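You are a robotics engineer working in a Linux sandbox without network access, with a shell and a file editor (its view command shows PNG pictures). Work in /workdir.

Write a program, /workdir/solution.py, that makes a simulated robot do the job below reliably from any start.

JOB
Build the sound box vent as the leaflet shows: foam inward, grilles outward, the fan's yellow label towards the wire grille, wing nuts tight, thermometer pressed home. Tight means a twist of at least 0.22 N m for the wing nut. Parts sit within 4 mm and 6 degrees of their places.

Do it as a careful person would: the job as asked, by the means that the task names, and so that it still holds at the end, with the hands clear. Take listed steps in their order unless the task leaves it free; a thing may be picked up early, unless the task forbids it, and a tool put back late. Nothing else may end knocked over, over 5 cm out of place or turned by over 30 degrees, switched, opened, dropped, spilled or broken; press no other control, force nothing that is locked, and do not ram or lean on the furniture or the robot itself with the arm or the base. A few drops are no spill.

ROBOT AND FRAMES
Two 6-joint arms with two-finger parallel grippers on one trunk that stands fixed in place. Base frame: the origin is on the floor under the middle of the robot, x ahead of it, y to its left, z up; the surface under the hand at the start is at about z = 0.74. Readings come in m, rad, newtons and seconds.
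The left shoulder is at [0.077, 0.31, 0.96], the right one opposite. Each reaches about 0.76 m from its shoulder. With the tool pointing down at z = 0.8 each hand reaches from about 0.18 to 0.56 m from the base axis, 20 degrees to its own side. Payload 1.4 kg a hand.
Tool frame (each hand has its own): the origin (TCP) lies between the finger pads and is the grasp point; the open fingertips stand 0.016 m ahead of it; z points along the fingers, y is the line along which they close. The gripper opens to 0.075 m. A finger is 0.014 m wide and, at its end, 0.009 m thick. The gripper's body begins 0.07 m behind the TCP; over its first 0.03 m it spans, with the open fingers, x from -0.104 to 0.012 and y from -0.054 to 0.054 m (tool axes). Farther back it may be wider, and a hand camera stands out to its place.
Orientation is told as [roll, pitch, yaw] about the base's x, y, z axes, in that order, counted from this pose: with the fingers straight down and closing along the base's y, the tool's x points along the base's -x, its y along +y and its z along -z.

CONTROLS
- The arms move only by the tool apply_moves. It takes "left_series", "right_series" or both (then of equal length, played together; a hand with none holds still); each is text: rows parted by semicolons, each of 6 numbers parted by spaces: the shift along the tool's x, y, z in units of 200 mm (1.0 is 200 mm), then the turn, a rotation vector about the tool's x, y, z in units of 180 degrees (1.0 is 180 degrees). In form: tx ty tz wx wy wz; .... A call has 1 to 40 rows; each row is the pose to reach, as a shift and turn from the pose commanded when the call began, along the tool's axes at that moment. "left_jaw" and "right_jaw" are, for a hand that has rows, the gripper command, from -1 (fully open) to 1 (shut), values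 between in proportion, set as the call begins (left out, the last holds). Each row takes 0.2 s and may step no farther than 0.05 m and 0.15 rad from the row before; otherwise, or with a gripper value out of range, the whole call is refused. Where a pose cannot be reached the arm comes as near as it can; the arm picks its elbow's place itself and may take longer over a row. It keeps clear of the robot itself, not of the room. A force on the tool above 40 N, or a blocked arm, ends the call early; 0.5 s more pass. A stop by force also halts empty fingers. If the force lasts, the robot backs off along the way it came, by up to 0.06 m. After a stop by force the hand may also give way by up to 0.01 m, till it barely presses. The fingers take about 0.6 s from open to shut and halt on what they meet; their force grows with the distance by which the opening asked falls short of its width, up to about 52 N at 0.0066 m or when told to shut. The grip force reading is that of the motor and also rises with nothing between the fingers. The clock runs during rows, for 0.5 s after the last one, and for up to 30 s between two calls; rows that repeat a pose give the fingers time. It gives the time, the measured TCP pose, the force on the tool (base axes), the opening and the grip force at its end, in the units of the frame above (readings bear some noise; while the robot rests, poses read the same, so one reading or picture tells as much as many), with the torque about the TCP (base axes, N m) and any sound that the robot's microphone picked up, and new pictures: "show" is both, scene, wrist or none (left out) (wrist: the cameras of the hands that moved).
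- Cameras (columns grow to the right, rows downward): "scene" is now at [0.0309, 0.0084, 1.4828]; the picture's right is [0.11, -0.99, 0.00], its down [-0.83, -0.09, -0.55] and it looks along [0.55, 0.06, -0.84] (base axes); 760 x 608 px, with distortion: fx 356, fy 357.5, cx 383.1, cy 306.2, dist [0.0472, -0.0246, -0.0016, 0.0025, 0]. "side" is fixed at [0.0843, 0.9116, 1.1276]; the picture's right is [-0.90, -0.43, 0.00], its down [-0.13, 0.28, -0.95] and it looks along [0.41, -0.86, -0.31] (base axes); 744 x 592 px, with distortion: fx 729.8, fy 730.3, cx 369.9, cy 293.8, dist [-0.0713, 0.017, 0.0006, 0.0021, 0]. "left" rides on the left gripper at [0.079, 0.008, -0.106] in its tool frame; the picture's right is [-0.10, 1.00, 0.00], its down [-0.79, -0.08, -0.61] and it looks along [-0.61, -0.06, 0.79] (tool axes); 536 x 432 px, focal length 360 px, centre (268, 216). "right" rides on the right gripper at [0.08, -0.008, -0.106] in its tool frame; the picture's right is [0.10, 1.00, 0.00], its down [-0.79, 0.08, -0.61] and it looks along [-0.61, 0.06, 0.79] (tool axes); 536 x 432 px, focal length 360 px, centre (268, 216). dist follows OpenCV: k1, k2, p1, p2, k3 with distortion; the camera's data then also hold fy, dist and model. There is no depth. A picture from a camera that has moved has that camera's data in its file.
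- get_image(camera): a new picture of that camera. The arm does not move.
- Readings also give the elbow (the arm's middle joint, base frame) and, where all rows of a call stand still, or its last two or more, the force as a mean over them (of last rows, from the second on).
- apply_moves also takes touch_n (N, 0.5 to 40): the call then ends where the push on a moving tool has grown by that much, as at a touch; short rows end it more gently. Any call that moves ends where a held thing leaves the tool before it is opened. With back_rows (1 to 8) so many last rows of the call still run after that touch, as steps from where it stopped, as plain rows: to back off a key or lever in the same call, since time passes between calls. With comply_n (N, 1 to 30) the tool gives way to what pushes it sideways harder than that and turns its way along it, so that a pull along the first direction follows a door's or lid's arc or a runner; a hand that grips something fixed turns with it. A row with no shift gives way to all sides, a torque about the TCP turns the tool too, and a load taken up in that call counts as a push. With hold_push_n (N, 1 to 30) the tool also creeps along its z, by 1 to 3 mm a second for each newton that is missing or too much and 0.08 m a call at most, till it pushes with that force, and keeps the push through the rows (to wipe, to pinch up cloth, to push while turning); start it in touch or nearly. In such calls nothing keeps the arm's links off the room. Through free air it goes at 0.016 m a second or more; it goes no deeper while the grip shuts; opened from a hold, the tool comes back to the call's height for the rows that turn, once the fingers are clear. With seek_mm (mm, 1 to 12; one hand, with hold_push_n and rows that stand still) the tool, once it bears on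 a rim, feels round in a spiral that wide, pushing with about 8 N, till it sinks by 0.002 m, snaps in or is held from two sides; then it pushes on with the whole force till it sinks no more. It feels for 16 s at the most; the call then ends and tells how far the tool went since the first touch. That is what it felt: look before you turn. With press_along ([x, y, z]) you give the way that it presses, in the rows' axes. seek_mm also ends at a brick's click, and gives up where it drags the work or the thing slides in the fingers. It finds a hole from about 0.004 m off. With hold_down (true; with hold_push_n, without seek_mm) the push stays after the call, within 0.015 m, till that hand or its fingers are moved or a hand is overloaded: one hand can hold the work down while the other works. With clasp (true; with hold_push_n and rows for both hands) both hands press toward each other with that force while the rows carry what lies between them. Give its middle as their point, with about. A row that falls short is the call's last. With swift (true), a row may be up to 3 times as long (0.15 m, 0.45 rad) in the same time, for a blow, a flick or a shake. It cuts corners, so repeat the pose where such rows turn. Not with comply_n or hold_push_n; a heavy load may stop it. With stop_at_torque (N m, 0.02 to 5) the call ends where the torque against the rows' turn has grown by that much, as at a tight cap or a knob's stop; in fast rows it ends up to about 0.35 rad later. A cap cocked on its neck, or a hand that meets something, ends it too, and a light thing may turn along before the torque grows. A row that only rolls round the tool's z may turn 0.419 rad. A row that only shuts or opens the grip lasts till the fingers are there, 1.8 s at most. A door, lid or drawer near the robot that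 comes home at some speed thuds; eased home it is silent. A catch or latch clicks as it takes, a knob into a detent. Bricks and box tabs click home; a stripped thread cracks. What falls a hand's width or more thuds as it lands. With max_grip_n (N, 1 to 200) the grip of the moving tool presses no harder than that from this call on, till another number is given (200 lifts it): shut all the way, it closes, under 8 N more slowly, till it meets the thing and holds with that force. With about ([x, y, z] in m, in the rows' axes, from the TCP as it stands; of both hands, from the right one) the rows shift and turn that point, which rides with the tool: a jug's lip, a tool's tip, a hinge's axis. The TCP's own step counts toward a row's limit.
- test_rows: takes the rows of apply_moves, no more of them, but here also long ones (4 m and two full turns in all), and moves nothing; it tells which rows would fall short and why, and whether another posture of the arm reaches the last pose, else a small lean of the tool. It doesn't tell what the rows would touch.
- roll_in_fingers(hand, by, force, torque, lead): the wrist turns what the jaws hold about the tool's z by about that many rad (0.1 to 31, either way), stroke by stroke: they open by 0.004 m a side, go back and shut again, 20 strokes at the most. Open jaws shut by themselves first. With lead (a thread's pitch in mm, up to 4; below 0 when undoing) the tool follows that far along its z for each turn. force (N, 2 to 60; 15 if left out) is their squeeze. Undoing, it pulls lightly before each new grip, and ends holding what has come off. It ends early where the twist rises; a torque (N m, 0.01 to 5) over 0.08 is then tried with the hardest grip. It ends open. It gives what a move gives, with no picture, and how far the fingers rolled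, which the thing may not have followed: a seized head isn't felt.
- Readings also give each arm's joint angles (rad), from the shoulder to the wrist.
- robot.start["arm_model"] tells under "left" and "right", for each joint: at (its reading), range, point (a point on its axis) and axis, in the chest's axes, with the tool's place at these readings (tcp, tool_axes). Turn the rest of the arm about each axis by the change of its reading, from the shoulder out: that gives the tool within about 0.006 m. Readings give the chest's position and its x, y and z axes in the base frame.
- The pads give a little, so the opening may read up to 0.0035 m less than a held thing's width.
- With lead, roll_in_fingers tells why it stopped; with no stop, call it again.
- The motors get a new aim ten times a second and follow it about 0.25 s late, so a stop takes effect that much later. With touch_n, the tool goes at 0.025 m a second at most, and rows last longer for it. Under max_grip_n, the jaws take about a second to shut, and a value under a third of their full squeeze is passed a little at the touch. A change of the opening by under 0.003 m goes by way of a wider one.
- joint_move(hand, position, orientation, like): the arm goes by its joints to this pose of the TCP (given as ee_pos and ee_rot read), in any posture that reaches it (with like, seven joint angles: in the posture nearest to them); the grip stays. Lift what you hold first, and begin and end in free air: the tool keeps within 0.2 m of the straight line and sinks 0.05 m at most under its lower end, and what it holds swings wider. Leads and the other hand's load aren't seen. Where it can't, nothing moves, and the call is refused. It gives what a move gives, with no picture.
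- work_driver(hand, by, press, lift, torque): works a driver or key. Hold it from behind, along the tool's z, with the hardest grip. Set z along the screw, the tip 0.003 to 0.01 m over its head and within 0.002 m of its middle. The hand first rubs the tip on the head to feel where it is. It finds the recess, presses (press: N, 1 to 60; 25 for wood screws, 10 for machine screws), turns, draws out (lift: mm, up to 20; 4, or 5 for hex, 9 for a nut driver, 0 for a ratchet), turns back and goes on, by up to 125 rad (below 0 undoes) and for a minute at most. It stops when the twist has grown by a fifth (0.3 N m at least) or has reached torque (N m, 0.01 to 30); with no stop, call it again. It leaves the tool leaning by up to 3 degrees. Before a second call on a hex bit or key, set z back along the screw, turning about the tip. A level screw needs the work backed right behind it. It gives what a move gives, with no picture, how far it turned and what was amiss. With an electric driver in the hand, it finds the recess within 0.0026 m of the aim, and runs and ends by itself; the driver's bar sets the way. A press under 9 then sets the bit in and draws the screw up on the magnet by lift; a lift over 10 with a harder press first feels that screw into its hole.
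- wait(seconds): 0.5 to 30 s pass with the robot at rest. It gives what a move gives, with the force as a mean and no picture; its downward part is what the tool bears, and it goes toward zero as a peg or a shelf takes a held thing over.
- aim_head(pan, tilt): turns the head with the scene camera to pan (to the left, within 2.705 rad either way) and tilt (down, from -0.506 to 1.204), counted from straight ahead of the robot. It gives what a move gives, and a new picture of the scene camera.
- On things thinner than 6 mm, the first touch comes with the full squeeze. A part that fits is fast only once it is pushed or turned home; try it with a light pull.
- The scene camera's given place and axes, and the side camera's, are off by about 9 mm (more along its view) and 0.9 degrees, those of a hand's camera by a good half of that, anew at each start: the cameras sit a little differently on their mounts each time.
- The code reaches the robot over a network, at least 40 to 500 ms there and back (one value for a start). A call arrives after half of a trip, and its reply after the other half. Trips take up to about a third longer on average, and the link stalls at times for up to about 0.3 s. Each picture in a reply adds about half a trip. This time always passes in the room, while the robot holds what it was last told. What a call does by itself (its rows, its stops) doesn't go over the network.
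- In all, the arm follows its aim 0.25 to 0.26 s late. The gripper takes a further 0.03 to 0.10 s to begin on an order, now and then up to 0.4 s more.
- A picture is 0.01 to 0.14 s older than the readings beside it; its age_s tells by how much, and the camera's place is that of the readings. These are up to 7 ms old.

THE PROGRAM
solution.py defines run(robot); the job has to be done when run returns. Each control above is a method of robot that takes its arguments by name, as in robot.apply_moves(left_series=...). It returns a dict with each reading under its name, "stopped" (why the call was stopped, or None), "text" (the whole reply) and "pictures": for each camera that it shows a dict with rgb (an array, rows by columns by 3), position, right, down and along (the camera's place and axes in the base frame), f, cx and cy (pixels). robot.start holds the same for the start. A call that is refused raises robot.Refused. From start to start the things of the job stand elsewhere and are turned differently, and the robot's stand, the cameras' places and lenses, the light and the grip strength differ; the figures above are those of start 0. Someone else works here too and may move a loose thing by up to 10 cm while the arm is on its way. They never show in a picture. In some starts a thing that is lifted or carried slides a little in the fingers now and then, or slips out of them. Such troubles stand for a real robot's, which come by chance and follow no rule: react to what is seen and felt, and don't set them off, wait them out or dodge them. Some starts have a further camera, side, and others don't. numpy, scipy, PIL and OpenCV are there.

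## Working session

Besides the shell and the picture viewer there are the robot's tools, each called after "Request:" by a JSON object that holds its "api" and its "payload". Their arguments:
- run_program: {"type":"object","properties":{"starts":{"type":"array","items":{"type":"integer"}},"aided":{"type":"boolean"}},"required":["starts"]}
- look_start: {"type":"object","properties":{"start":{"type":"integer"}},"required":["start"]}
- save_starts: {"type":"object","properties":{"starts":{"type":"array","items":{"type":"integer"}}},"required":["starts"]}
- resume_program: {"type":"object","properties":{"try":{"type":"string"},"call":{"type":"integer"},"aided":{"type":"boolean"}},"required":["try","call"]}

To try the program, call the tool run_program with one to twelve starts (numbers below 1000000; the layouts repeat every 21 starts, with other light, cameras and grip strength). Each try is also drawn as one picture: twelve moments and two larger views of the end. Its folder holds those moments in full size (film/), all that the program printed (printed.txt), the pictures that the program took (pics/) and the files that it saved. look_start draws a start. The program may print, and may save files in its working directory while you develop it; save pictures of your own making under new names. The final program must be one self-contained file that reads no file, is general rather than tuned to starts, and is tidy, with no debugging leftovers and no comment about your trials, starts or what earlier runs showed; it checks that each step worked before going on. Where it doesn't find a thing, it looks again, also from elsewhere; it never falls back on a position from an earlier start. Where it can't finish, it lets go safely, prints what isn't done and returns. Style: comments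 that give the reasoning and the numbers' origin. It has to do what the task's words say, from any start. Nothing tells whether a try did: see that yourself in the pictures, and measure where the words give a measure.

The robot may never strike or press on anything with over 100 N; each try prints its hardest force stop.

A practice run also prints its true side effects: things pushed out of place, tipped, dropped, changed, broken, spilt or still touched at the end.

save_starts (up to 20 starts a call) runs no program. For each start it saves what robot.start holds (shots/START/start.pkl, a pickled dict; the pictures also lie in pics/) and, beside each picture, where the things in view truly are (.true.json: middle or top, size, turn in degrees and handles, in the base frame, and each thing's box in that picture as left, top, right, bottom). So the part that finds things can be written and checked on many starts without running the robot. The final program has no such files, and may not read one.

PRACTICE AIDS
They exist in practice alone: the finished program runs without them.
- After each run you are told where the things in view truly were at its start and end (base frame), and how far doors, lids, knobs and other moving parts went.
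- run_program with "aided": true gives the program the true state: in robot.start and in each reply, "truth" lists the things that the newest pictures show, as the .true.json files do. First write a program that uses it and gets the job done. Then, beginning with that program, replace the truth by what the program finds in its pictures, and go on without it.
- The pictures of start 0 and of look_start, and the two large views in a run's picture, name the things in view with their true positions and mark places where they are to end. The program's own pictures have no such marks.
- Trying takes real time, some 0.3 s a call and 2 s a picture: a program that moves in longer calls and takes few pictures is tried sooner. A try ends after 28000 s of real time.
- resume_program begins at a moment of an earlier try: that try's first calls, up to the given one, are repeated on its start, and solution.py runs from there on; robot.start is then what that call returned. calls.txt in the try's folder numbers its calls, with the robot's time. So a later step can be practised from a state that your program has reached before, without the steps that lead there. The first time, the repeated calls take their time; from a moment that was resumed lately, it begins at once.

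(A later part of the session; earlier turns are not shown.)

```bash
cd /workdir; cat dev/k5.py
```

```text
# ---------------------------------------------------------------------------------------------
# Choosing grips, hands and places to regrip.

X, Y, Z = np.eye(3)
# The corners of a fingertip, in the tool's axes (mm).
TIP = np.array([[8.3, 0, 15.6], [-4.2, 0, 15.6], [-11.1, 0, 9.3]])
Grip = collections.namedtuple("Grip", "pose width cost skew", defaults=[0.0])


def pinch(point, across, toward, depth=0.0):
    """The tool's pose (from mm) closing along `across`, the fingers pointing along `toward`,
    with the point that far ahead of the TCP."""
    return pose((point - depth * toward) * MM, np.stack([np.cross(across, toward), across, toward], -1))


def slant(degrees, way=X):
    """Straight down, leant towards a level direction."""
    return way * math.sin(degrees * DEG) - Z * math.cos(degrees * DEG)


def tip_pinch(across, tilt):
    """A pinch of a small thing that stands on its origin, the fingertips 1.5 mm above its base."""
    T = pinch(np.zeros(3), across, slant(tilt, np.cross(Z, across)))
    tips = carry(T, TIP * MM)
    return pose(-tips[:2].mean(0) * [1, 1, 0] + (1.5 * MM - tips[:, 2].min()) * Z) @ T


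def heading(degrees):
    return turn(2, degrees * DEG) @ X


@functools.cache
def grips(kind, dragging=False):
    """The ways to hold a thing, in its own axes, as arrays. The cost says how little a way is liked."""
    low, high = SHAPES[kind].corners.min(0) / MM, SHAPES[kind].corners.max(0) / MM
    ways = []
    for flip, tilt in itertools.product((1, -1), range(-80, 81, 8)):
        lean = (tilt / 45) ** 2
        if kind in SEATS:
            # By an edge, deep enough for the whole pad (it ends 10 mm behind the TCP): the top, or else an end or the foot.
            y, width, end = (low[1] + high[1]) / 2, high[1] - low[1], high[0] - 11
            for x in range(-96, 97, 12) if kind == "wall" else (-end, 0, end):
                ways.append((pinch(np.array([x, y, high[2] - 12]), flip * Y, slant(tilt)), width, lean + abs(x) / (150 if kind == "wall" else 80)))
            if abs(tilt) <= 48 and tilt % 16 == 0:
                for x, z, a in [(side * end, z, -90 * side) for side in (1, -1) for z in (13, 43)] + [(0, 10, 180)]:
                    ways.append((pinch(np.array([x, y, z]), flip * Y, slant(a + tilt)), width, lean + 1))
        if kind == "lid" and not dragging and abs(tilt) <= 48:
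            ways += [(pinch(np.array([-3, 0, z]), flip * Y, slant(tilt)), 20.4, lean + (z - 28) / 5) for z in (28, 32)]
        if abs(tilt) > 40:
            continue
        if kind == "baffle":
            # Across its width, which is the only way when it lies flat.
            for z, side in itertools.product((43, 72), (-88, 0, 88)):
                ways.append((pinch(z * Z, flip * X, slant(side + tilt, Y), 8), 60, 1.5))
        if kind in ("filter", "louvre", "grille"):
            # Lying flat, these are narrow enough for the fingers only across the tab.
            ways += [(pinch(-8 * Z, flip * X, slant(side + tilt, Y), 11), 36, 2.5) for side in (-88, 88)]
        if kind == "floor":
            # By the web between a wall's slot and the board's edge.
            ways += [(pinch(y * Y + 9 * Z, flip * Y, slant(tilt)), 22.1, lean) for y in (-74, 74)]
        if kind == "lid" and dragging:
            # Leaning across the handle, one fingertip at its foot and the other over its far edge.
            for roll in range(-39, 40, 3):
                R = turn(0, roll * DEG)
                width = 20.4 * R[1, 1] + 19 * abs(R[2, 1])
                tips = np.array([-3, 0, 10]) - np.sign(roll) * (10.2 * Y - width / 2 * R @ Y)
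                ways.append((pinch(tips, flip * R @ Y, R @ slant(tilt), 15), width, 3 * lean + abs(roll) / 15))
        if kind == "buffer":
            ways += [(tip_pinch(flip * heading(a), tilt), 22, lean) for a in range(0, 180, 20)]
        if kind == "nut":
            # By the hub, the wings standing out between the fingers.
            ways.append((tip_pinch(flip * Y, tilt), 14, 3 * lean))
        if kind == "thermometer":
            for a in range(0, 180, 30):
                across = flip * heading(a)
                for side in (0, 88, 180, -88):
                    toward = slant(side + tilt, np.cross(Z, across))
                    ways += [(pinch(5.6 * Z, across, toward, depth), 39.5, lean / 4 + depth / 20) for depth in (4, 10)]
                    # The stem will do to fetch it by.
                    ways += [(pinch(-17 * Z, across, toward, 10), 4.9, 1.5)] * (side != 0 and tilt % 16 == 0)
                # Or the dial between face and back, the fingertips stopping short of the stem.
                if tilt % 16 == 0:
                    ways += [(pinch(5.6 * Z + 13 * across, face * Z, -turn(2, tilt * DEG) @ across, 9), 11.3, 1) for face in (1, -1)]
    poses, widths, costs = map(np.array, zip(*ways))
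    return Grip(poses, widths * MM, costs)


class Seat:
    """A place for a thing: a pose on a parent; how deep the thing sinks in after its first touch; how far
    aside (along its y) it comes down; and how far (rad) the hand must be able to turn it there."""

    def __init__(self, parent, T, depth=0.0, aside=0.0, twist=0.0, cost=0.0):
        self.parent, self.T, self.depth, self.aside, self.twist, self.cost = parent, T, depth, aside, twist, cost

    @property
    def pose(self):
        return self.parent.pose @ self.T


def opening_for(width, skew=0.0):
    return np.minimum(width + 0.014 + 0.04 * np.abs(np.sin(skew)), OPENING)


def skewed(thing, T, angle):
    """Tool poses turned on the spot: about the vertical, or about the lid's handle, since the lid has room only to tilt."""
    axis = thing.pose[:3, 0] if thing.name == "lid" else Z
    return pose(T[..., :3, 3], Rotation.from_rotvec(angle * axis).as_matrix() @ T[..., :3, :3])


def hover(shape, T, obstacles):
    """How far a thing must rise from T to be 12 mm above whatever stands within 20 mm of it."""
    heights = np.arange(0.012, 0.2, 0.004)
    room = clearance(boxes([(up(heights) @ T, shape)]), obstacles, 0.02)
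    return next((h for k, h in enumerate(heights) if (room[k:] >= np.minimum(0.02, 0.0115 + heights[k:] - h)).all()), 0.2)


def rise(thing, T, tool):
    """How far the tool must rise for its fingertips to be 15 mm above the thing at T (the floor's studs aside)."""
    corners = thing.shape.corners[:8 if thing.name == "floor" else None]
    return np.maximum(carry(T, corners)[..., 2].max(-1)[..., None] + 0.031 - tool[..., 2, 3], 0.02)


def strain(room):
    """The cost of a posture by the room (rad) it leaves to the joints' ends, which corrections will need."""
    safe = np.maximum(room, 0.01)
    return np.where(room > 0.01, (0.035 / safe) ** 2 + 0.02 / safe, np.inf)


class Planner:
    """Finds the hand, the grip and the stops on the way that bring a thing to one of its goals."""

    def __init__(self, room, thing, holder=None, dragging=False, variety=0.0):
        self.room, self.thing, self.holder, self.dragging = room, thing, holder, dragging
        self.arms, self.around = list(room.rig.arms.values()), room.obstacles([thing])
        ways = grips(thing.name, dragging)
        ways = ways.pose, ways.width, ways.cost + variety * room.world.random.uniform(size=len(ways.cost))
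        if holder:
            ways = (np.concatenate([[v], rest]) for v, rest in zip((inv(thing.pose) @ holder.pose, holder.width, 0), ways))
        self.ways, self.skews = Grip(*ways), {}

    def widen(self):
        """For a thing that lies awkwardly, add the best few of many grips that are strewn about the usual ones."""
        usual, random, count = self.ways, self.room.world.random, 12000
        k = random.integers(len(usual.cost), size=count)
        poses = usual.pose[k] @ nudge(random.uniform(-1, 1, (count, 6)) * [0.012, 0, 0.01, 0, 9 * DEG, 0])
        # The thing must have its full width between the pads at a point 8 mm from their ends.
        pads = poses[:, :3, 3] + 0.0075 * poses[:, :3, 2] + np.array([[[1]], [[-1]]]) * poses[:, :3, 1] * (usual.width[k, None] / 2 - 0.001)
        tools = self.thing.pose @ poses
        near = np.max([arm.solve(skewed(self.thing, tools, a))[1] for arm in self.arms for a in (-0.4, 0, 0.4)], 0) > 0.01
        ok = np.flatnonzero((self.thing.shape.distance(pads) < 0).all(0) & near & (tools[:, 2, 2] < 0))[:500]
        self.ways = Grip(poses[ok], usual.width[k[ok]], np.minimum(usual.cost[k[ok]], 2) + 2)
        cost = np.min([self.costs(arm, None, True) for arm in self.arms], 0) if len(ok) else np.zeros(0)
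        best = np.argsort(cost)[:min(60, np.isfinite(cost).sum())]
        self.ways = Grip(*(np.concatenate([old, new[best]]) for old, new in zip(usual[:3], self.ways)))
        return self

    def grip(self, number, arm=None):
        return Grip(*(v[number] for v in self.ways[:3]), self.skews[arm][number] if arm in self.skews else 0.0)

    def costs(self, arm, seat, exact):
        """The cost of each grip at a seat (None: where the thing is), by reach and (exact) by clearance.
        A thing that stands free may be taken askew, since the closing pads turn it square."""
        if seat or self.thing.parent or self.dragging or self.thing.name == "buffer":
            return self.square_costs(arm, seat, exact)
        angles = np.array([0, 12, -12, 24, -24, 36, -36][:3 if abs(self.thing.pose[2, 2]) < 0.9 else None]) * DEG / (1 + 2 * (self.thing.name == "lid"))
        cost = np.array([self.square_costs(arm, None, exact, a) + 5 * abs(a) + 0.7 * bool(a) for a in angles])
        self.skews[arm] = angles[cost.argmin(0)]
        return cost.min(0)

    def square_costs(self, arm, seat, exact, skew=0.0):
        thing, ways = self.thing, self.ways
        present = (np.arange(len(ways.cost)) == 0) & bool(self.holder)
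        if self.holder and not seat:
            return np.where(present & (arm is self.holder), 0, np.inf)
        place = seat.pose if seat else thing.pose
        tools = skewed(thing, place @ ways.pose, skew)
        lift = rise(thing, place, tools)
        (low, room), (high, more) = arm.solve(tools), arm.solve(up(lift) @ tools)
        room, fine = np.minimum(room, more), 0.0
        if exact and not self.dragging:
            # Clear of all around it: a must on the way down to a seat, and welcome on the way up.
            top, more = arm.solve(up(np.maximum(lift, hover(thing.shape, place, self.around))) @ tools)
            high = np.where(more[:, None] > 0.01, top, high)
            room, fine = (np.minimum(room, more), 0.0) if seat else (room, 2.0 * (more <= 0.01))
        if seat and seat.depth:
            # A leaning hand aims less well, and its camera sees less of the place.
            fine += 25 * (1 + tools[:, 2, 2]) ** 2
        if seat and seat.twist:
            turned = place @ pose(R=turn(2, np.linspace(0, seat.twist, 7)))[:, None] @ ways.pose
            room = np.minimum(room, arm.solve(turned)[1].min(0))
        cost = np.where((tools[:, 2, 2] < 0.1) & ~(present & (arm is not self.holder)), strain(room) + fine, np.inf)
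        ok = np.flatnonzero(np.isfinite(cost))
        if exact and len(ok):
            opening = opening_for(ways.width[ok], skew)
            spare = np.min([clearance(arm.boxes(q[ok], opening), self.around, 0.02) for q in (low, (low + high) / 2, high)], 0)
            if not self.dragging:
                own = clearance(arm.boxes(low[ok], opening), boxes([(place, thing.shape)]), 0.02)
                spare = np.where((own > 0.001 * bool(skew)) | present[ok], spare, -1)
            if skew and thing.name != "lid":
                swung = clearance(boxes([(np.vstack([[place], tools[ok] @ inv(ways.pose[ok])]) + up(0.006) - up(0), thing.shape)]), self.around)
                spare = np.where(swung[1:] > min(swung[0] - 0.004, 0.002), spare, -1)
            cost[ok] += np.where(spare > 0, 0.003 / (np.abs(spare) + 0.001), np.inf)
        return cost

    def leg(self, goals, rests=(), dearest=1e3):
        """The first leg (arm, grip, seat) of the cheapest way, putting the thing down on the rests to regrip
        where need be. Clearance, which takes long, is reckoned only for the places that the best way uses."""
        seats = [None, *goals, *rests]
        fees = np.array([np.inf] + [seat.cost for seat in seats[1:]])
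        # Until it is reckoned, clearance is taken to cost as much as a gap of 2 mm.
        cost = np.array([[self.costs(arm, seat, False) + 1 for seat in seats] for arm in self.arms])
        checked = set()
        while True:
            to_go = np.where(np.arange(len(seats)) <= len(goals), 0, np.inf)
            for _ in range(3):
                arriving = cost + (to_go + fees)[:, None]
                total = cost + (arriving.min(1) + self.ways.cost + 2)[:, None]
                to_go = np.minimum(to_go, total.min((0, 2)))
            if total[:, 0].min() > dearest:
                return None
            legs, at = [], 0
            while not 0 < at <= len(goals):
                a, g = np.unravel_index(total[:, at].argmin(), total[:, at].shape)
                legs.append((a, g, at, at := arriving[a, :, g].argmin()))
            unchecked = {(a, p) for a, _, *ends in legs for p in ends} - checked
            if not unchecked:
                a, g, _, p = legs[0]
                say("  plan", self.thing.name, [(self.arms[a].name, self.ways.pose[g, :3, 3] * 1e3, self.ways.pose[g, :3, 2], p) for a, g, _, p in legs], total[:, 0].min(), len(checked), self.grip(g, self.arms[a]).skew / DEG)
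                return self.arms[a], self.grip(g, self.arms[a]), seats[p]
            for a, p in unchecked:
                cost[a, p] = self.costs(self.arms[a], seats[p], True)
            checked |= unchecked

    def meeting(self, goals):
        """A hand-over on the way to a goal: the giver and its grip, the taker and its grip, and the thing's pose in the air."""
        arms, ways, random = self.arms, self.ways, self.room.world.random
        first = np.array([self.costs(arm, None, True) for arm in arms]) + ways.cost
        last = np.min([[self.costs(arm, seat, True) for arm in arms] for seat in goals], 0) + ways.cost
        pairs = []
        for a, g in np.argwhere(first < np.sort(first.ravel())[min(60, first.size - 1)]):
            h = np.flatnonzero(np.isfinite(last[1 - a]))
            giving = boxes(arms[a].parts(ways.pose[g], opening_for(ways.width[g])))
            spare = np.min([clearance(boxes(arms[1 - a].parts(ways.pose[h] @ up(-back), opening_for(ways.width[h]))), giving, 0.02)
                            for back in (0, 0.02)], 0)
            pairs += [(first[a, g] + last[1 - a, k] + 0.01 / s, a, g, k) for k, s in zip(h, spare) if s > 0.003]
        airs = pose(random.uniform([0.27, -0.15, 0.9], [0.45, 0.15, 1.1], (6000, 3)), Rotation.random(6000, random).as_matrix())
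        for _, a, g, h in sorted(pairs)[:40]:
            (q, room), (p, more) = [arm.solve(airs @ ways.pose[k] @ up(np.array([[0], [-0.06]]))) for arm, k in ((arms[a], g), (arms[1 - a], h))]
            room = np.minimum(room, more).min(0)
            for k in np.argsort(-room)[:12]:
                giving, taking = arms[a].boxes(q[:1, k], ways.width[g]), arms[1 - a].boxes(p[:, k], opening_for(ways.width[h]))
                if room[k] > 0.15 and min(clearance(both, self.around).min() for both in (giving, taking)) > 0.03 \
                        and (clearance(taking, (giving[0][0], giving[1])) > [0.002, 0.025]).all():
                    say("  meeting", arms[a].name, ways.pose[g, :3, 1:3].T, ways.pose[h, :3, 1:3].T, airs[k, :3, 3] * 1e3, room[k], q[0, k] / DEG, p[0, k] / DEG)
                    return arms[a], self.grip(g, arms[a]), arms[1 - a], self.grip(h), airs[k]
        return None
```

```bash
cd /workdir; cat dev/k7.py dev/xlog.py
```

```text
PITCH = 0.001
# The job asks for 0.22 N m; the reading holds up to 0.1 N m of the wrist's own friction, and some noise.
TIGHT = 0.4
# A nut slides 7.5 mm on to its stud before the thread takes, and meets its buffer a little over 12 half turns later.
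NUT_START, FREE_HALF_TURNS = STUD_TOP - 7.5, 11


class Winder:
    """A hand that turns one nut clockwise by its hub, in half turns, since the wings repeat so and the wrist has little more."""

    def __init__(self, arm, seat):
        ways = grips("nut").pose
        self.arm, self.nut, self.seat, self.half_turns, self.angle = arm, arm.held, seat, 0, 0.0
        self.grip = Grip(ways[np.abs(ways - inv(self.nut.pose) @ arm.pose).sum((1, 2)).argmin()], 0.014, 0)

    def note(self, sigma):
        """Tell the belief how far down its stud the nut has come, and how it is turned."""
        sunk = (self.half_turns + self.angle / math.pi) * PITCH / 2
        self.nut.put(self.seat.parent, self.seat.T @ flat_pose(0, 0, -sunk, -self.angle), sigma)

    def begin(self):
        """Start from where the hand has the nut. The way is reckoned in the readings' frame, so that their errors drop out."""
        arm = self.arm
        self.axis = inv(arm.pose) @ pose(self.nut.pose[:3, 3])
        self.start = fk(arm.name, arm.q) @ self.axis @ flat_pose(0, 0, self.half_turns * PITCH / 2, self.angle)
        self.note(SEATED)
        arm.held = None

    def turn_to(self, angle, step, pause=0, push=0.001, **options):
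        """After a pause of so many rows, turn the hand in rows of that step, aiming a little deeper than the thread leads.
        Returns the torque at rest, or None if the turn was stopped."""
        arm, angles = self.arm, np.linspace(self.angle, angle, 1 + max(1, math.ceil(abs(angle - self.angle) / step - 1e-6)))[1:]
        tools = self.start @ flat_pose(0, 0, -(self.half_turns + 0.5) * PITCH / 2 - push, -angles) @ inv(self.axis)
        reply = arm.follow([arm.q] * pause + list(ik(arm.name, tools)[0]), learn=False, swift=step > 0.15, **options)
        reached = (1 - yaw_of(inv(self.start) @ fk(arm.name, arm.q) @ self.axis)) % (2 * math.pi) - 1
        say("   twist", self.half_turns, angle / DEG, reached / DEG, reply["t"], gap(tools[-1], fk(arm.name, arm.q))[:3] * 1e3, arm.force, np.array(reply[arm.name + "_wrist_torque"]) * 100, arm.width * 1e3)
        self.angle = reached if reply["stopped"] else angle
        if not arm.jaw and not 0.008 < arm.width < 0.02:
            raise Trouble("the fingers have lost the nut")
        return None if reply["stopped"] else reply[arm.name + "_wrist_torque"][2]

    def advance(self, by, step, **options):
        """Turn the nut on; after each half turn the open fingers go back round the wings first."""
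        if self.angle > math.pi - 0.01:
            self.turn_to(0, 0.35, 2, 0, jaw=0.056)
            self.half_turns += 1
            options.update(pause=3, jaw=0)
        return self.turn_to(min(self.angle + by, math.pi), step, **options)

    def run_down(self):
        while self.half_turns + self.angle / math.pi < FREE_HALF_TURNS - 0.01:
            # A stop may come of a mere jolt; the torque at rest tells.
            if self.advance(math.pi, 0.29, stop_at_torque=0.3) is None and (self.advance(2 * DEG, 0.07) or 0) > 0.2:
                return

    def tighten(self):
        # A stop comes 0.3 s late and the wrist gives 0.18 N m a degree, so the hand turns slowly; since the
        # torque reads true only at rest, it goes on in small steps from the first sign of resistance.
        fine, limit = 1, self.half_turns + 14
        while self.half_turns < limit:
            torque = self.advance(2 * DEG, 0.07) if fine else self.advance(60 * DEG, 0.03, stop_at_torque=0.2)
            if fine and torque is not None and torque > TIGHT:
                say("   tight", self.half_turns, self.angle / DEG, torque)
                return
            fine = 8 if torque is None or torque > 0.2 else max(fine - 1, 0)
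        raise Trouble("the nut does not get tight")


class Job(Hands):
    def survey(self):
        for name, arm in self.arms.items():
            raised = up(max(0, 0.97 - arm.pose[2, 3])) @ arm.pose
            arm.follow([ik(name, raised)[0], ik(name, park_pose(name))[0]], jaw=OPENING)
        self.rig.call("aim_head", pan=0.0, tilt=0.95)
        self.room.survey(self.rig.picture("scene"))
        self.floor, self.lid, self.seated, self.winders = self.room.things["floor"][0], self.room.things["lid"][0], {}, []

    def calibrate(self):
        for name in ("right", "left"):
            arm = self.arms[name]
            for point, far in ((self.floor.pose[:3, 3], 0.34), (self.room.things["tray" if name == "right" else "rack"][0].pose[:3, 3], 0.3)):
                self.view(arm, point, far)
                self.glance(arm)
        self.room.place_table()

    def draw_near(self):
        """The lid can come no nearer than the floor lets it, and a hand can turn a nut only within 0.5 m of its arm's root."""
        def price(T):
            studs = carry(T, np.insert(np.array(STUDS) * MM, 2, 0, axis=1))
            far = np.min([np.linalg.norm((studs - arm_root(hand))[..., :2], axis=-1) for hand in SIDE], 0).max(-1)
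            return 40 * T[:, 0, 3] + 120 * np.maximum(far - 0.465, 0) + 5 * np.abs(T[:, 0, 0]) + 10 * np.abs(T[:, 1, 3] - y)

        x, y = self.floor.pose[:2, 3]
        if x + 0.16 * abs(self.floor.pose[0, 0]) > 0.39:
            self.drag(self.floor, np.arange(min(x, 0.36), x + 0.001, 0.005), y + np.arange(-5, 6) * 0.01, np.arange(81, 100, 3) * DEG, price)

    def seats(self, kind, k, both=False):
        x, y, yaw = SEATS[kind][k]
        return [Seat(self.floor, place(x, y, yaw + a), TAB * MM, -0.0065 * (kind == "wall")) for a in ((0, 180) if both else (0,))]

    def panel(self, thing, seats):
        self.bring(thing, seats)
        self.seated[thing] = seats

    def inner(self, kind, k):
        """Of several alike, the nearest goes first, which clears the way to the farther ones."""
        waiting = [thing for thing in self.room.things[kind] if thing not in self.seated]
        thing = min(waiting, key=lambda thing: (thing.parent is None, middle(thing)[0]))
        self.panel(thing, self.seats(kind, k, kind in ("baffle", "filter")))

    def inspect(self):
        """A panel that was nudged may stay leaning in its slot, by 12 degrees. Look at each, and seat such a one anew."""
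        waiting = list(self.seated)
        for look in range(6):
            if not waiting:
                return
            point = np.mean([middle(thing) for thing in waiting[:None if look < 2 else 1]], 0)
            arm = self.arms["left" if (point[1] > 0) == (look % 2 == 0) else "right"]
            self.view(arm, point, 0.3, variety=0.1 * look)
            picture = self.glance(arm)
            for thing in list(waiting):
                saved, seat, shares = self.world.save(), thing.pose, []
                for sigma in (SEATED, spread(1, 2, 7, 2)):
                    self.world.restore(saved)
                    thing.loosen(sigma)
                    shares.append(fit(self.world, picture, [thing], tries=100))
                say("   inspect", thing.name, shares, gap(seat, thing.pose)[:3] * 1e3, gap(seat, thing.pose)[3:] / DEG)
                if shares[1] > max(shares[0] + 0.15, 0.45) and not sits(thing, seat, spread(3.5, 3, 4.5, 5)):
                    self.bring(thing, self.seated[thing])
                    break
                self.world.restore(saved)
                if shares[0] > 0.4:
                    waiting.remove(thing)

    def wall(self, k):
        self.inspect()
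        near = min(self.seats("wall", 0) + self.seats("wall", 1), key=lambda seat: seat.pose[0, 3] * (1 - 2 * k))
        self.panel(self.room.things["wall"][k], [near])

    def close_lid(self):
        self.inspect()
        seat = Seat(self.floor, place(0, 0, 0, TALL), (STUD_TOP - TALL) * MM)
        for _ in range(5):
            with contextlib.suppress(Trouble):
                if not self.lid.sure:
                    self.locate(self.lid)
                if Planner(self.room, self.lid).leg([seat], self.rests(self.lid)):
                    break
                (x, y), self.lid.sure = self.lid.pose[:2, 3], False
                if not self.drag(self.lid, np.arange(0.48, x - 0.005, 0.005), y + np.arange(-4, 5) * 0.01, [yaw_of(self.floor.pose)],
                                 lambda T: 40 * T[:, 0, 3] - 10 * np.abs(T[:, 1, 3]), 6):
                    self.rake(self.lid)
            self.recover()
        self.bring(self.lid, [seat])

    def studs(self, kind, height, twist=0.0):
        """Seats on each stud that waits for such a part, with the part's foot that high above the floor."""
        def bears(part, at):
            return any(thing.parent is self.floor and np.allclose(thing.T[:2, 3] / MM, at, atol=20) for thing in self.room.things[part])

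        return [Seat(self.floor, place(*at, yaw, height), (STUD_TOP - height) * MM, twist=twist)
                for at in STUDS if not bears(kind, at) and (kind == "buffer" or bears("buffer", at))
                for yaw in range(0, 360, 20 if twist else 360)]

    def buffer(self, k):
        self.bring(self.room.things["buffer"][k], self.studs("buffer", TALL + LID))

    def nut(self, k):
        """The studs stand outside the walls, so one tight nut alone would lever the lid up: all four go on loosely first."""
        self.bring(self.room.things["nut"][k], self.studs("nut", NUT_START, -math.pi), self.start_nut)

    def start_nut(self, arm, seat):
        self.lower(arm, seat)
        winder = Winder(arm, seat)
        self.wind(winder, winder.run_down)
        self.winders.append(winder)

    def tighten(self, k):
        self.wind(self.winders[k], self.winders[k].tighten)

    def wind(self, winder, work):
        """Take a nut on its stud, work on it, let go and see that it is there. After trouble, look at it and begin anew."""
        arm, nut = winder.arm, winder.nut
        for attempt in range(4):
            try:
                if attempt:
                    self.recover()
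                    self.view(arm, middle(nut), 0.18, variety=0.1)
                    self.read_wings(winder)
                if not arm.held:
                    self.take(arm, nut, winder.grip)
                winder.begin()
                work()
                arm.relax()
                arm.set_jaw(0.056)
                arm.lift(0.035)
                self.floor.loosen(spread(2, 0, 0, 1), True)
                return self.read_wings(winder)
            except Trouble as trouble:
                say("  TROUBLE", trouble, self.rig.robot.n)
                if attempt == 3:
                    raise

    def read_wings(self, winder):
        """See that a nut is on its stud, and how it is turned."""
        nut, done = winder.nut, winder.half_turns * math.pi + winder.angle
        winder.note(SEATED)
        picture, T = self.glance(winder.arm, nut), nut.pose
        merit = hunt(self.world, picture, nut, T @ flat_pose(0, 0, 0, np.arange(-15, 15) * 6 * DEG), spread(1, 2, 0.5, 4))
        say("   wings", merit, *self.world.note, gap(T, nut.pose)[:3] * 1e3, gap(T, nut.pose)[3:] / DEG)
        snap(self, picture, nut)  # DEV
        there = merit > 0.4 and sits(nut, T, spread(4, 8, 15, 1))
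        if there:
            # A half turn that is all but done counts as done, so that the next grip has the whole range before it.
            turns, angle = divmod(done - wrap(yaw_of(inv(T) @ nut.pose), math.pi) + 0.15, math.pi)
            winder.half_turns, winder.angle = int(turns), angle - 0.15
        winder.note(SEATED)
        tell(self, nut)  # DEV
        tell(self, self.lid)  # DEV
        if not there:
            raise Trouble("the nut does not show on its stud")

    def thermometer(self):
        """Stand its stem in the lid's hole, as deep as the grip allows, and push it home with the fingertips."""
        thing, home = self.room.things["thermometer"][0], place(*PROBE_HOLE, 0, LID)
        self.bring(thing, [Seat(self.lid, place(*PROBE_HOLE, yaw, LID + out), (30 - out) * MM, cost=out / 10)
                           for out in (8, 18) for yaw in range(0, 360, 30)])
        thing.loosen(spread(0, 5, 0, 0))
        tips = self.lid.pose @ home @ up(0.0098) @ np.array([tip_pinch(heading(a), tilt) for a in range(0, 360, 20) for tilt in (0, 12, 24)])
        for push in (0.015, 0.028, 0.04):
            options = [(strain(np.minimum(*arm.solve(up(np.array([[-push], [0.04]])) @ tips)[1])) - 3 * tips[:, 2, 2] * -1, arm) for arm in self.arms.values()]
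            cost, arm = min(options, key=lambda option: option[0].min())
            grip = inv(self.lid.pose) @ tips[cost.argmin()]
            arm.jaw = 0.002
            self.travel(arm, up(0.04) @ self.lid.pose @ grip)
            self.glance(arm, thing)
            arm.home_in(up(0.025) @ self.lid.pose @ grip, 0.002, tries=2)
            arm.glide(up(-push) @ self.lid.pose @ grip, step=0.005, learn=False)
            say("   pushed", gap(self.lid.pose @ grip, arm.pose)[:3] * 1e3, arm.force)
            arm.relax()
            arm.lift(0.04)
            thing.put(self.lid, home, spread(0.5, 4, 1, 0))
            self.view(arm, middle(thing), 0.2, [1, 0, -0.7])
            self.sight(arm, thing)
            say("   lies", thing.T[:3, 3] * 1e3)
            if thing.T[2, 3] - home[2, 3] < 0.0025:
                return
        raise Trouble("the thermometer does not go home")

    def steps(self):
        P = functools.partial
        return [self.survey, self.calibrate, self.draw_near] + [P(self.inner, "baffle", k) for k in (2, 1, 0)] + [
            P(self.inner, "fan", 0), P(self.inner, "filter", 0), P(self.inner, "louvre", 0), P(self.inner, "grille", 0),
            P(self.wall, 0), P(self.wall, 1), self.close_lid] + [
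            P(self.buffer, k) for k in range(4)] + [P(self.nut, k) for k in range(4)] + [
            P(self.tighten, k) for k in (3, 2, 1, 0)] + [self.thermometer]


# ---- development only ----
import pickle, time, traceback, io, zlib, types, os
np.set_printoptions(suppress=True, linewidth=250, precision=2)
def _f(x):
    if isinstance(x, (float, np.floating)): return '%.4g' % x if abs(x) < .1 else '%.2f' % x
    if isinstance(x, np.ndarray): return '[' + ' '.join('%.1f' % v for v in x.ravel()) + ']'
    if isinstance(x, (tuple, list)): return '(' + ' '.join(map(_f, x)) + ')'
    return str(x)
def say(*a):
    with open('out.txt', 'a') as f: print(*map(_f, a), file=f)
class Logged:
    def __init__(s, robot, n=0):
        s.r = robot; s.start = robot.start; s.Refused = robot.Refused; s.n = n; s.cap = 1e9; s.truth = {}; s.log = []; s.note(robot.start)
    def note(s, o):
        s.t = o.get('t', getattr(s, '__dict__').get('t', 0))
        if 'truth' in o and o.get('pictures'): s.truth = o['truth']
    def __getattr__(s, name):
        def f(**k):
            if s.t > s.cap: raise RuntimeError('step takes too long')
            s.n += 1; o = getattr(s.r, name)(**k); s.note(o)
            s.log.append((s.n, name, k, {a: b for a, b in o.items() if a != 'pictures'}))
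            if o.get('pictures'): s.pic = o['pictures']
            for key in o:
                if 'reach' in key or 'sound' in key or 'heard' in key or key == 'stopped' and o[key]: say('   !!', s.n, key, str(o[key])[:150])
            return o
        return f
_known = lambda: {**{'shape ' + k: v for k, v in SHAPES.items()}, **{k: v for k, v in globals().items() if isinstance(v, type) and v.__module__ == Rig.__module__}}
def dumps(job):
    ids = {id(v): k for k, v in _known().items()}; ids[id(job.rig.robot)] = 'robot'
    class P(pickle.Pickler):
        def persistent_id(s, o): return ids.get(id(o))
    b = io.BytesIO(); P(b).dump(job); return zlib.compress(b.getvalue(), 1)
def loads(b, robot=None):
    known = _known(); known['robot'] = robot or 'robot'
    class U(pickle.Unpickler):
        def persistent_load(s, k): return known[k]
    return U(io.BytesIO(zlib.decompress(b))).load()
def snap(job, picture, thing=None):
    R = job.rig.robot; cam = [k for k, a in job.arms.items() if a.camera is picture.camera] or ['scene']
    open('snap_%03d.pkl' % R.n, 'wb').write(pickle.dumps((cam[0], {k: cv2.imencode('.png', v)[1] if k == 'rgb' else v for k, v in R.pic[cam[0]].items()}, dumps(job))))
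    say('      @%d' % R.n) if thing is None else None
NAMES = dict(floor='vent floor', lid='vent lid', baffle='foam baffle', fan='cooling fan', filter='blue dust filter', louvre='louvre panel', grille='wire grille panel', wall='side wall', buffer='rubber buffer', nut='wing nut', thermometer='thermometer')
def tell(job, thing):
    tr = [t for t in job.rig.robot.truth if NAMES[thing.name] in t['name']]
    if tr:
        c = carry(thing.pose, thing.shape.centre); t = min(tr, key=lambda t: np.linalg.norm(t['centre'] - c))
        say('   truth', thing.name, np.array(t['centre']) * 1e3, t['yaw'], t['tilt'], 'belief off', (c - t['centre']) * 1e3)
STEP_CAP = 420
def wanted(job, k):
    if MODE == 'full': return True
    if k in (3, 4, 5):
        bs = [b for b in job.room.things['baffle'] if b not in job.seated]
        if any(b.pose[2, 2] < .5 or middle(b)[0] > .74 for b in bs): return True
    if k == 6 and job.room.things['fan'][0].pose[2, 2] < .5: return True
    return k in MODE
def run(robot):
    fails = 0
    R = Logged(robot); job = Job(R)
    try:
        for k, step in enumerate(job.steps()):
            if k and not wanted(job, k): continue
            say('== step', k, getattr(step, 'args', ''), 'call', R.n, 'cpu', time.process_time(), 't', R.t)
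            R.cap = R.t + STEP_CAP
            try: step()
            except Exception as e:
                say('FAILED', k, traceback.format_exc()[-700:]); fails += 1
                if fails >= 3 or k in (0, 1, 2, 10, 11, 12): break
                R.cap = R.t + 100; job.give_up()
        R.cap = 1e9; job.give_up()
        say('== end call', R.n, 't', R.t)
    except Exception:
        say(traceback.format_exc())
    finally:
        pickle.dump(R.log, open('log.pkl', 'wb'))
```

```bash
cd /workdir; cat dev/k4.py
```

```text
# ---------------------------------------------------------------------------------------------
# Finding the things.

def sweep(attitudes, spots, yaws):
    """Every attitude (a pose at the table's origin), at every spot (x, y), turned by every yaw."""
    turned = (pose(R=turn(2, np.asarray(yaws, float)))[:, None] @ np.array(attitudes)).reshape(-1, 4, 4)
    return (pose(np.insert(np.asarray(spots, float), 2, 0, axis=1))[:, None] @ turned).reshape(-1, 4, 4)


def patch(middle, radius, step):
    line = np.arange(-round(radius / step), round(radius / step) + 1) * step
    grid = np.stack(np.meshgrid(line, line), -1).reshape(-1, 2)
    return grid[np.linalg.norm(grid, axis=1) <= radius + 1e-6] + middle[:2]


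def resting(shape, R, level):
    """The pose with attitude R at which a shape's lowest corner lies at the given level."""
    return pose([0, 0, level - (shape.corners @ R.T)[:, 2].min()], R)


# How things can come to lie, other than upright: turns about their x and y axes (degrees).
FACE_DOWN, FACE_UP, ON_END, ON_OTHER_END = (-90, 0), (90, 0), (0, 90), (0, -90)
LYING = dict(baffle=[FACE_UP, ON_END], filter=[FACE_UP, ON_END], louvre=[FACE_UP, FACE_DOWN, ON_END, ON_OTHER_END],
             grille=[FACE_UP, FACE_DOWN, ON_END, ON_OTHER_END], wall=[FACE_UP, FACE_DOWN], fan=[FACE_UP, FACE_DOWN],
             buffer=[(90, 0)], nut=[(90, 0), (122, 0)], thermometer=[(a, 0) for a in (92, 60, 35, 10, 180)])


def attitudes(kind, level=TABLE_Z):
    """The ways in which a thing can rest on a flat surface; the first is the usual one."""
    if kind == "leaflet":
        return [pose([0, 0, level], turn(1, LEAFLET_LEAN))]
    ways = [(0, 0)] * (kind != "thermometer") + LYING.get(kind, [])
    return [resting(SHAPES[kind], turn(0, a * DEG) @ turn(1, b * DEG), level) for a, b in ways]


# The table as a half-space, and the plate that carries the arms (measured from the side camera's pictures).
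GROUND = Shape(box(GREEN, 4000, 4000, (-200, 0)), box(OTHER, (-100, 158), 1040, (75, 153)))
SEATED = spread(0.4, 0.2, 0.7, 0.6)
NOWHERE = up(-5)
BOARDS = ("rack", "tray", "floor", "lid")
COMES_ON = dict(baffle="rack", fan="tray", thermometer="tray")
# What gives a thing away in a picture: a material, about how high that lies (mm), and how finely to search (mm).
SIGNS = dict(rack=(BLUE, 60, 12), leaflet=(PAPER, 0, 25), tray=(WOOD, 38, 15), floor=(WOOD, 18, 15), lid=(WOOD, 9, 15),
             fan=(DARK, 35, 12), baffle=(DARK, 40, 8), filter=(BLUE, 30, 10), louvre=(WOOD, 20, 12), grille=(WOOD, 20, 12),
             wall=(WOOD, 20, 15), buffer=(DARK, 7, 4), nut=(CHROME, 8, 4), thermometer=(CHROME, 15, 6))


def about(point, axis, degrees):
    return pose(point) @ pose(R=turn(axis, np.array(degrees) * DEG)) @ pose(-point)


def twins(kind):
    """The turns that leave a thing looking nearly as it did: in a panel's plane, and end for end."""
    centre = SHAPES[kind].centre
    found = [about(centre, 2, (90, 180, 270) if kind == "tray" else (180,))] * (kind in ("tray", "floor", "lid", *SEATS))
    if kind in SEATS and kind != "fan":
        found.insert(0, about(np.array([0, 0, TALL * MM / 2]), 1, (180,) if kind in ("baffle", "wall") else (90, 180, 270)))
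    return found


def middle(thing):
    return carry(thing.pose, thing.shape.centre)


def sits(thing, T, within):
    """Whether a thing is that near the pose T; how a round one is turned, or a two-faced one, does not matter."""
    off = gap(T, thing.pose)
    if thing.name in ("baffle", "filter") and T[:3, 1] @ thing.pose[:3, 1] < 0:
        off = gap(T @ place(0, 0, 180), thing.pose)
    if thing.name in ("buffer", "nut", "thermometer"):
        off[3:] = np.linalg.norm(T[:3, 2] - thing.pose[:3, 2]), 0, 0
    return (np.abs(off) < within).all()


class Room:
    def __init__(self, rig):
        self.rig, self.world, self.things = rig, rig.world, {}
        self.table = Node(self.world, "table", None, up(TABLE_Z))

    def add(self, kind, parent=None, T=None, sigma=None):
        thing = Node(self.world, kind, parent, NOWHERE if T is None else T, sigma, SHAPES[kind])
        # What does not ride on a board has to be seen from close by before it is taken.
        thing.sure = parent is not None
        self.things.setdefault(kind, []).append(thing)
        return thing

    def at_rest(self, without=()):
        return [thing for things in self.things.values() for thing in things
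                if thing.name != "leaflet" and not any(node in without for node in thing.line)]

    def obstacles(self, without=(), arm=None):
        """The boxes of the table, of all things but these and what rides on them, and of an arm."""
        frames, half = boxes([(up(TABLE_Z), GROUND)] + [(thing.pose, thing.shape) for thing in self.at_rest(without) + self.things["leaflet"]])
        if arm:
            more = arm.boxes(arm.q)
            frames, half = np.vstack([frames, more[0]]), np.vstack([half, more[1] + 0.01])
        return frames, half

    def on_level(self, picture, pixels, z):
        origin, rays = picture.camera.pose[:3, 3], picture.rays(np.asarray(pixels, float))
        return (origin + rays * (z - origin[2]) / np.minimum(rays[:, 2:], -1e-3))[:, :2]

    def find_table(self, picture):
        green = cv2.morphologyEx((picture.suits[..., GREEN] > 0.6).astype(np.uint8), cv2.MORPH_OPEN, np.ones((3, 3)))
        _, labels, stats, _ = cv2.connectedComponentsWithStats(cv2.dilate(green, np.ones((25, 25))))
        # The rim is drawn in by 5 px (12 mm), about what the camera's own error may put it out by.
        green = cv2.erode(green, np.ones((11, 11))) * (labels == 1 + stats[1:, cv2.CC_STAT_AREA].argmax())
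        pixels = np.argwhere(green)[::3, ::-1]
        rim = cv2.approxPolyDP(cv2.convexHull(pixels.astype(np.int32)), 2, True)[:, 0]
        self.rim = picture.rays(rim.astype(float)) @ picture.camera.pose[:3, :3]
        self.place_table()

    def place_table(self):
        """Lay the rim on the table's plane, by what is now known of the head camera's pose."""
        eye, rays = self.rig.head.pose[:3, 3], self.rim @ self.rig.head.pose[:3, :3].T
        self.outline = (eye + rays * (TABLE_Z - eye[2]) / np.minimum(rays[:, 2:], -1e-3))[:, :2]
        corners = np.array([[x, y, z] for x, y in self.outline / MM for z in (-30, 0)], float)
        self.table.shape = Shape((GREEN, corners))

    def on_table(self, spots, margin):
        """Which of the spots lie that far within the table's rim."""
        sides = self.table.shape.planes[np.abs(self.table.shape.planes[:, 2]) < 0.5]
        return (spots[..., :2] @ sides[:, :2].T + sides[:, 3]).max(-1) < -margin

    def ground(self, spots, without=None):
        """The height of the table, or of the board that lies there, at each spot."""
        level = np.full(len(spots), TABLE_Z)
        for board in self.at_rest([without]):
            if board.name in BOARDS:
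                corners = board.shape.corners[:8]
                local = carry(inv(board.pose), np.insert(spots, 2, board.pose[2, 3], axis=1))[:, :2]
                over = ((local > corners.min(0)[:2]) & (local < corners.max(0)[:2])).all(1)
                level = np.where(over, np.maximum(level, board.pose[2, 3] + corners[:, 2].max()), level)
        return level

    def slots(self, kind):
        """The slots, as (board, pose on it), in which a panel of this kind can stand."""
        rack, floor = self.things["rack"][0], self.things["floor"][0]
        if kind == "wall":
            found = [(rack, at) for at in RACKED[kind]] + [(floor, at) for at in SEATS[kind]]
        elif kind == "fan":
            found = [(floor, at) for at in SEATS[kind]]
        else:
            found = [(rack, at) for at in RACK_BAFFLES + RACKED["filter"] + RACKED["louvre"] + RACKED["grille"]]
            found += [(floor, at) for at in SEATS[kind] + [(x, y, 0) for x in (-30, 0, 30) for _, y, _ in SEATS["wall"]]]
        return [(board, place(*at) @ place(0, 0, a)) for board, at in found for a in (0, 180)]

    def odd_spots(self, picture, thing):
        """Spots on the table under pixels that have the thing's colour and that nothing known accounts for."""
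        material, height, step = SIGNS[thing.name]
        mask = cv2.morphologyEx((picture.suits[..., material] > 0.5).astype(np.uint8), cv2.MORPH_OPEN, np.ones((3, 3)))
        pixels, found = np.argwhere(mask)[:, ::-1], []
        hidden = [node for node in self.world.nodes if thing in node.line]
        levels = np.unique(self.ground(patch(self.outline.mean(0), 0.8, 0.08), thing).round(2))
        for level in [TABLE_Z] if thing.name in BOARDS + ("leaflet",) else levels:
            z = level + height * MM
            spots = np.unique(np.round(self.on_level(picture, pixels, z) / (step * MM)), axis=0) * step * MM
            spots = spots[self.on_table(spots, -0.005)]
            if thing.name not in BOARDS + ("leaflet",):
                spots = spots[np.abs(self.ground(spots, thing) - level) < 0.007]
            seen = picture.project(np.insert(spots, 2, z, axis=1))
            known = self.world.cast(picture.camera.pose[:3, 3], picture.rays(seen), hidden)[2]
            found.append(spots[picture.suit(seen, known) < 0.5])
        return np.vstack(found)

    def find(self, picture, thing, near=None, seats=(), avoid=(), askew=False):
        """Find a thing, with what rides on it, anywhere or within 15 cm of a point, but not at the points to avoid.
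        It may lie in one of the seats, or (askew) lean on something. Returns the match's merit."""
        kind, shape, spots = thing.name, thing.shape, self.odd_spots(picture, thing)
        board = kind in BOARDS + ("leaflet",)
        if near is not None:
            spots = np.vstack([spots[np.linalg.norm(spots - near[:2], axis=1) < 0.15], patch(near, 0.01, 0.01)])
        poses = sweep(attitudes(kind), spots, np.arange(0, 360, 360 if kind == "buffer" and not askew else 7.5 if board else 15) * DEG)
        if not board:
            poses[:, :2, 3] -= carry(poses, shape.centre)[:, :2] - poses[:, :2, 3]
            poses[:, 2, 3] += self.ground(carry(poses, shape.centre)[:, :2], thing) - TABLE_Z
        slots = (self.slots(kind) if kind in SEATS else []) + [(seat.parent, seat.T) for seat in seats]
        likely = np.array([holder.pose @ T for holder, T in slots] + [thing.pose])
        likely = likely[(likely[:, 2, 3] > 0) & (near is None or np.linalg.norm(likely[:, :2, 3] - near[:2], axis=1) < 0.15)]
        poses = np.vstack([poses, likely])
        centres = carry(poses, shape.centre)

        def prior(T):
            """A thing mostly rests in its usual way, best of all in a slot or where it was, and near the board that it comes on."""
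            at, upright = carry(T, shape.centre), T[:, 2, 2]
            known = (np.linalg.norm(at[:, None] - carry(likely, shape.centre), axis=2) < 0.016) & (
                np.abs(np.abs(T[:, None, 2, :3]) - np.abs(likely[:, 2, :3])).max(2) < 0.3) & (upright[:, None] * likely[:, 2, 2] > -0.5)
            sunk = carry(T, shape.corners)[..., 2].min(1) < self.ground(at[:, :2], thing) - 0.006
            bonus = np.where(known.any(1), 0.5, 0.3 * (upright > 0.9) * (kind != "thermometer") - 0.5 * (upright < -0.9) - 0.5 * sunk * (kind in SEATS))
            if kind in COMES_ON and near is None:
                bonus -= 2 * np.maximum(np.linalg.norm(at - middle(self.things[COMES_ON[kind]][0]), axis=1) - 0.3, 0)
            return bonus

        # No guess may lie within another thing, or a seated panel would be taken for its lost twin.
        free = np.all([node.shape.distance(carry(inv(node.pose), centres)) > 0.002 for node in self.at_rest([thing]) if not board and node.name != "floor"]
                      + [np.linalg.norm(centres - point, axis=1) > 0.06 for point in avoid] + [centres[:, 2] > 0], 0)
        if not free.any():
            return 0
        riders = {node: node.shape for node in self.at_rest() if node.parent is thing}
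        thing.shape = Shape(*shape.solids, *[solid for node in riders for solid in node.shape.moved(node.T)])
        for node in riders:
            node.shape = None
        sigma = spread(8, 0.3, 0.05, 2.5) if board else spread(0.6 * SIGNS[kind][2], 0.5, 0.3, 8)
        if kind == "thermometer" or askew and not board:
            sigma = spread(0.6 * SIGNS[kind][2], 1 + 60 * shape.radius, 7, 8)
        merit = hunt(self.world, picture, thing, poses[free], sigma, 6 if near is None else 4, prior, twins(kind))
        for node, own in {**riders, thing: shape}.items():
            node.shape = own
        self.read_marks(picture, thing)
        if kind == "thermometer":
            # It is round, so its x axis may as well be level.
            thing.T = thing.T @ flat_pose(0, 0, 0, math.atan2(-thing.pose[2, 0], thing.pose[2, 1]))
        fitting = [(holder, T) for holder, T in slots if sits(thing, holder.pose @ T, spread(6, 3, 5, 8))]
        if fitting:
            thing.put(*fitting[-1], SEATED)
        elif not board:
            # What reaches into another part has most likely borrowed that part's edges.
            others = boxes([(node.pose, node.shape) for node in self.at_rest([thing]) if node.name not in BOARDS])
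            merit -= 1.0 * (clearance(boxes([(thing.pose[None], shape)]), others)[0] < -0.005)
        say("   find", kind, bool(thing.parent), merit, *self.world.note, len(poses), middle(thing) * 1e3, thing.pose[:3, 2], yaw_of(thing.pose) / DEG)
        return merit

    def read_marks(self, picture, thing):
        """Make sure which way round a thing lies whose outline hardly tells. False if the picture does not show it."""
        read = {"fan": self.read_label, "lid": self.read_hole}.get(thing.name)
        return not read or read(picture, thing)

    def read_label(self, picture, fan):
        """Turn the fan's pose round if the colour of its hub says so. False if the hub does not show well."""
        eye = picture.camera.pose[:3, 3]
        facing = unit(eye - middle(fan)) @ fan.pose[:3, 1]
        hub = fan.shape.centre + np.insert(patch(np.zeros(2), 0.009, 0.003), 1, math.copysign(0.0125, facing), axis=1)
        pixels = picture.project(carry(fan.pose, hub))
        shows = picture.inside(pixels) & (self.world.cast(eye, picture.rays(pixels))[1] == self.world.nodes.index(fan))
        if abs(facing) < 0.3 or shows.mean() < 0.7:
            return False
        if (picture.suit(pixels[shows], YELLOW).mean() > 0.3) != (facing > 0):
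            fan.put(fan.parent, fan.T @ place(0, 0, 180), spread(2, 0.5, 0.5, 2), True)
        return True

    def read_hole(self, picture, lid):
        """Turn the lid's pose round if the thermometer's hole shows at its other end. False if that stays unclear."""
        eye, dips = picture.camera.pose[:3, 3], []
        for end in (1, -1):
            spots = carry(lid.pose, np.insert(patch(end * MM * np.array(PROBE_HOLE), 0.008, 0.001), 2, LID * MM, axis=1))
            pixels = picture.project(spots)
            shows = picture.inside(pixels) & (self.world.cast(eye, spots - eye)[0] > 0.99)
            # The hole, an eighth of this patch, takes over 35 % of the wood's red away; grain and noise under 8 %.
            red = picture.rgb[(*np.rint(pixels[shows]).astype(int).T[::-1], 0)]
            dips.append(1 - np.percentile(red, 4) / np.median(red) if shows.mean() > 0.8 else 0.2)
        self.world.dips = dips  # DEV
        if dips[1] > dips[0] + 0.12:
            lid.put(lid.parent, lid.T @ place(0, 0, 180), spread(1.5, 0.3, 0.1, 0.5), True)
        return abs(dips[1] - dips[0]) > 0.12

    def survey(self, picture):
        """Find all things in the head's picture, the large ones first."""
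        self.find_table(picture)
        for kind, contents in (("rack", RACKED), ("leaflet", {}), ("tray", ON_TRAY), ("floor", {}), ("lid", {})):
            board = self.add(kind)
            for name, places in contents.items():
                for at in places:
                    self.add(name, board, place(*at), SEATED if kind == "rack" else spread(1.5, 0.1, 0.1, 2))
            self.find(picture, board)
        for kind in ("fan", "baffle", "baffle", "baffle", "thermometer"):
            self.find(picture, self.add(kind))
```

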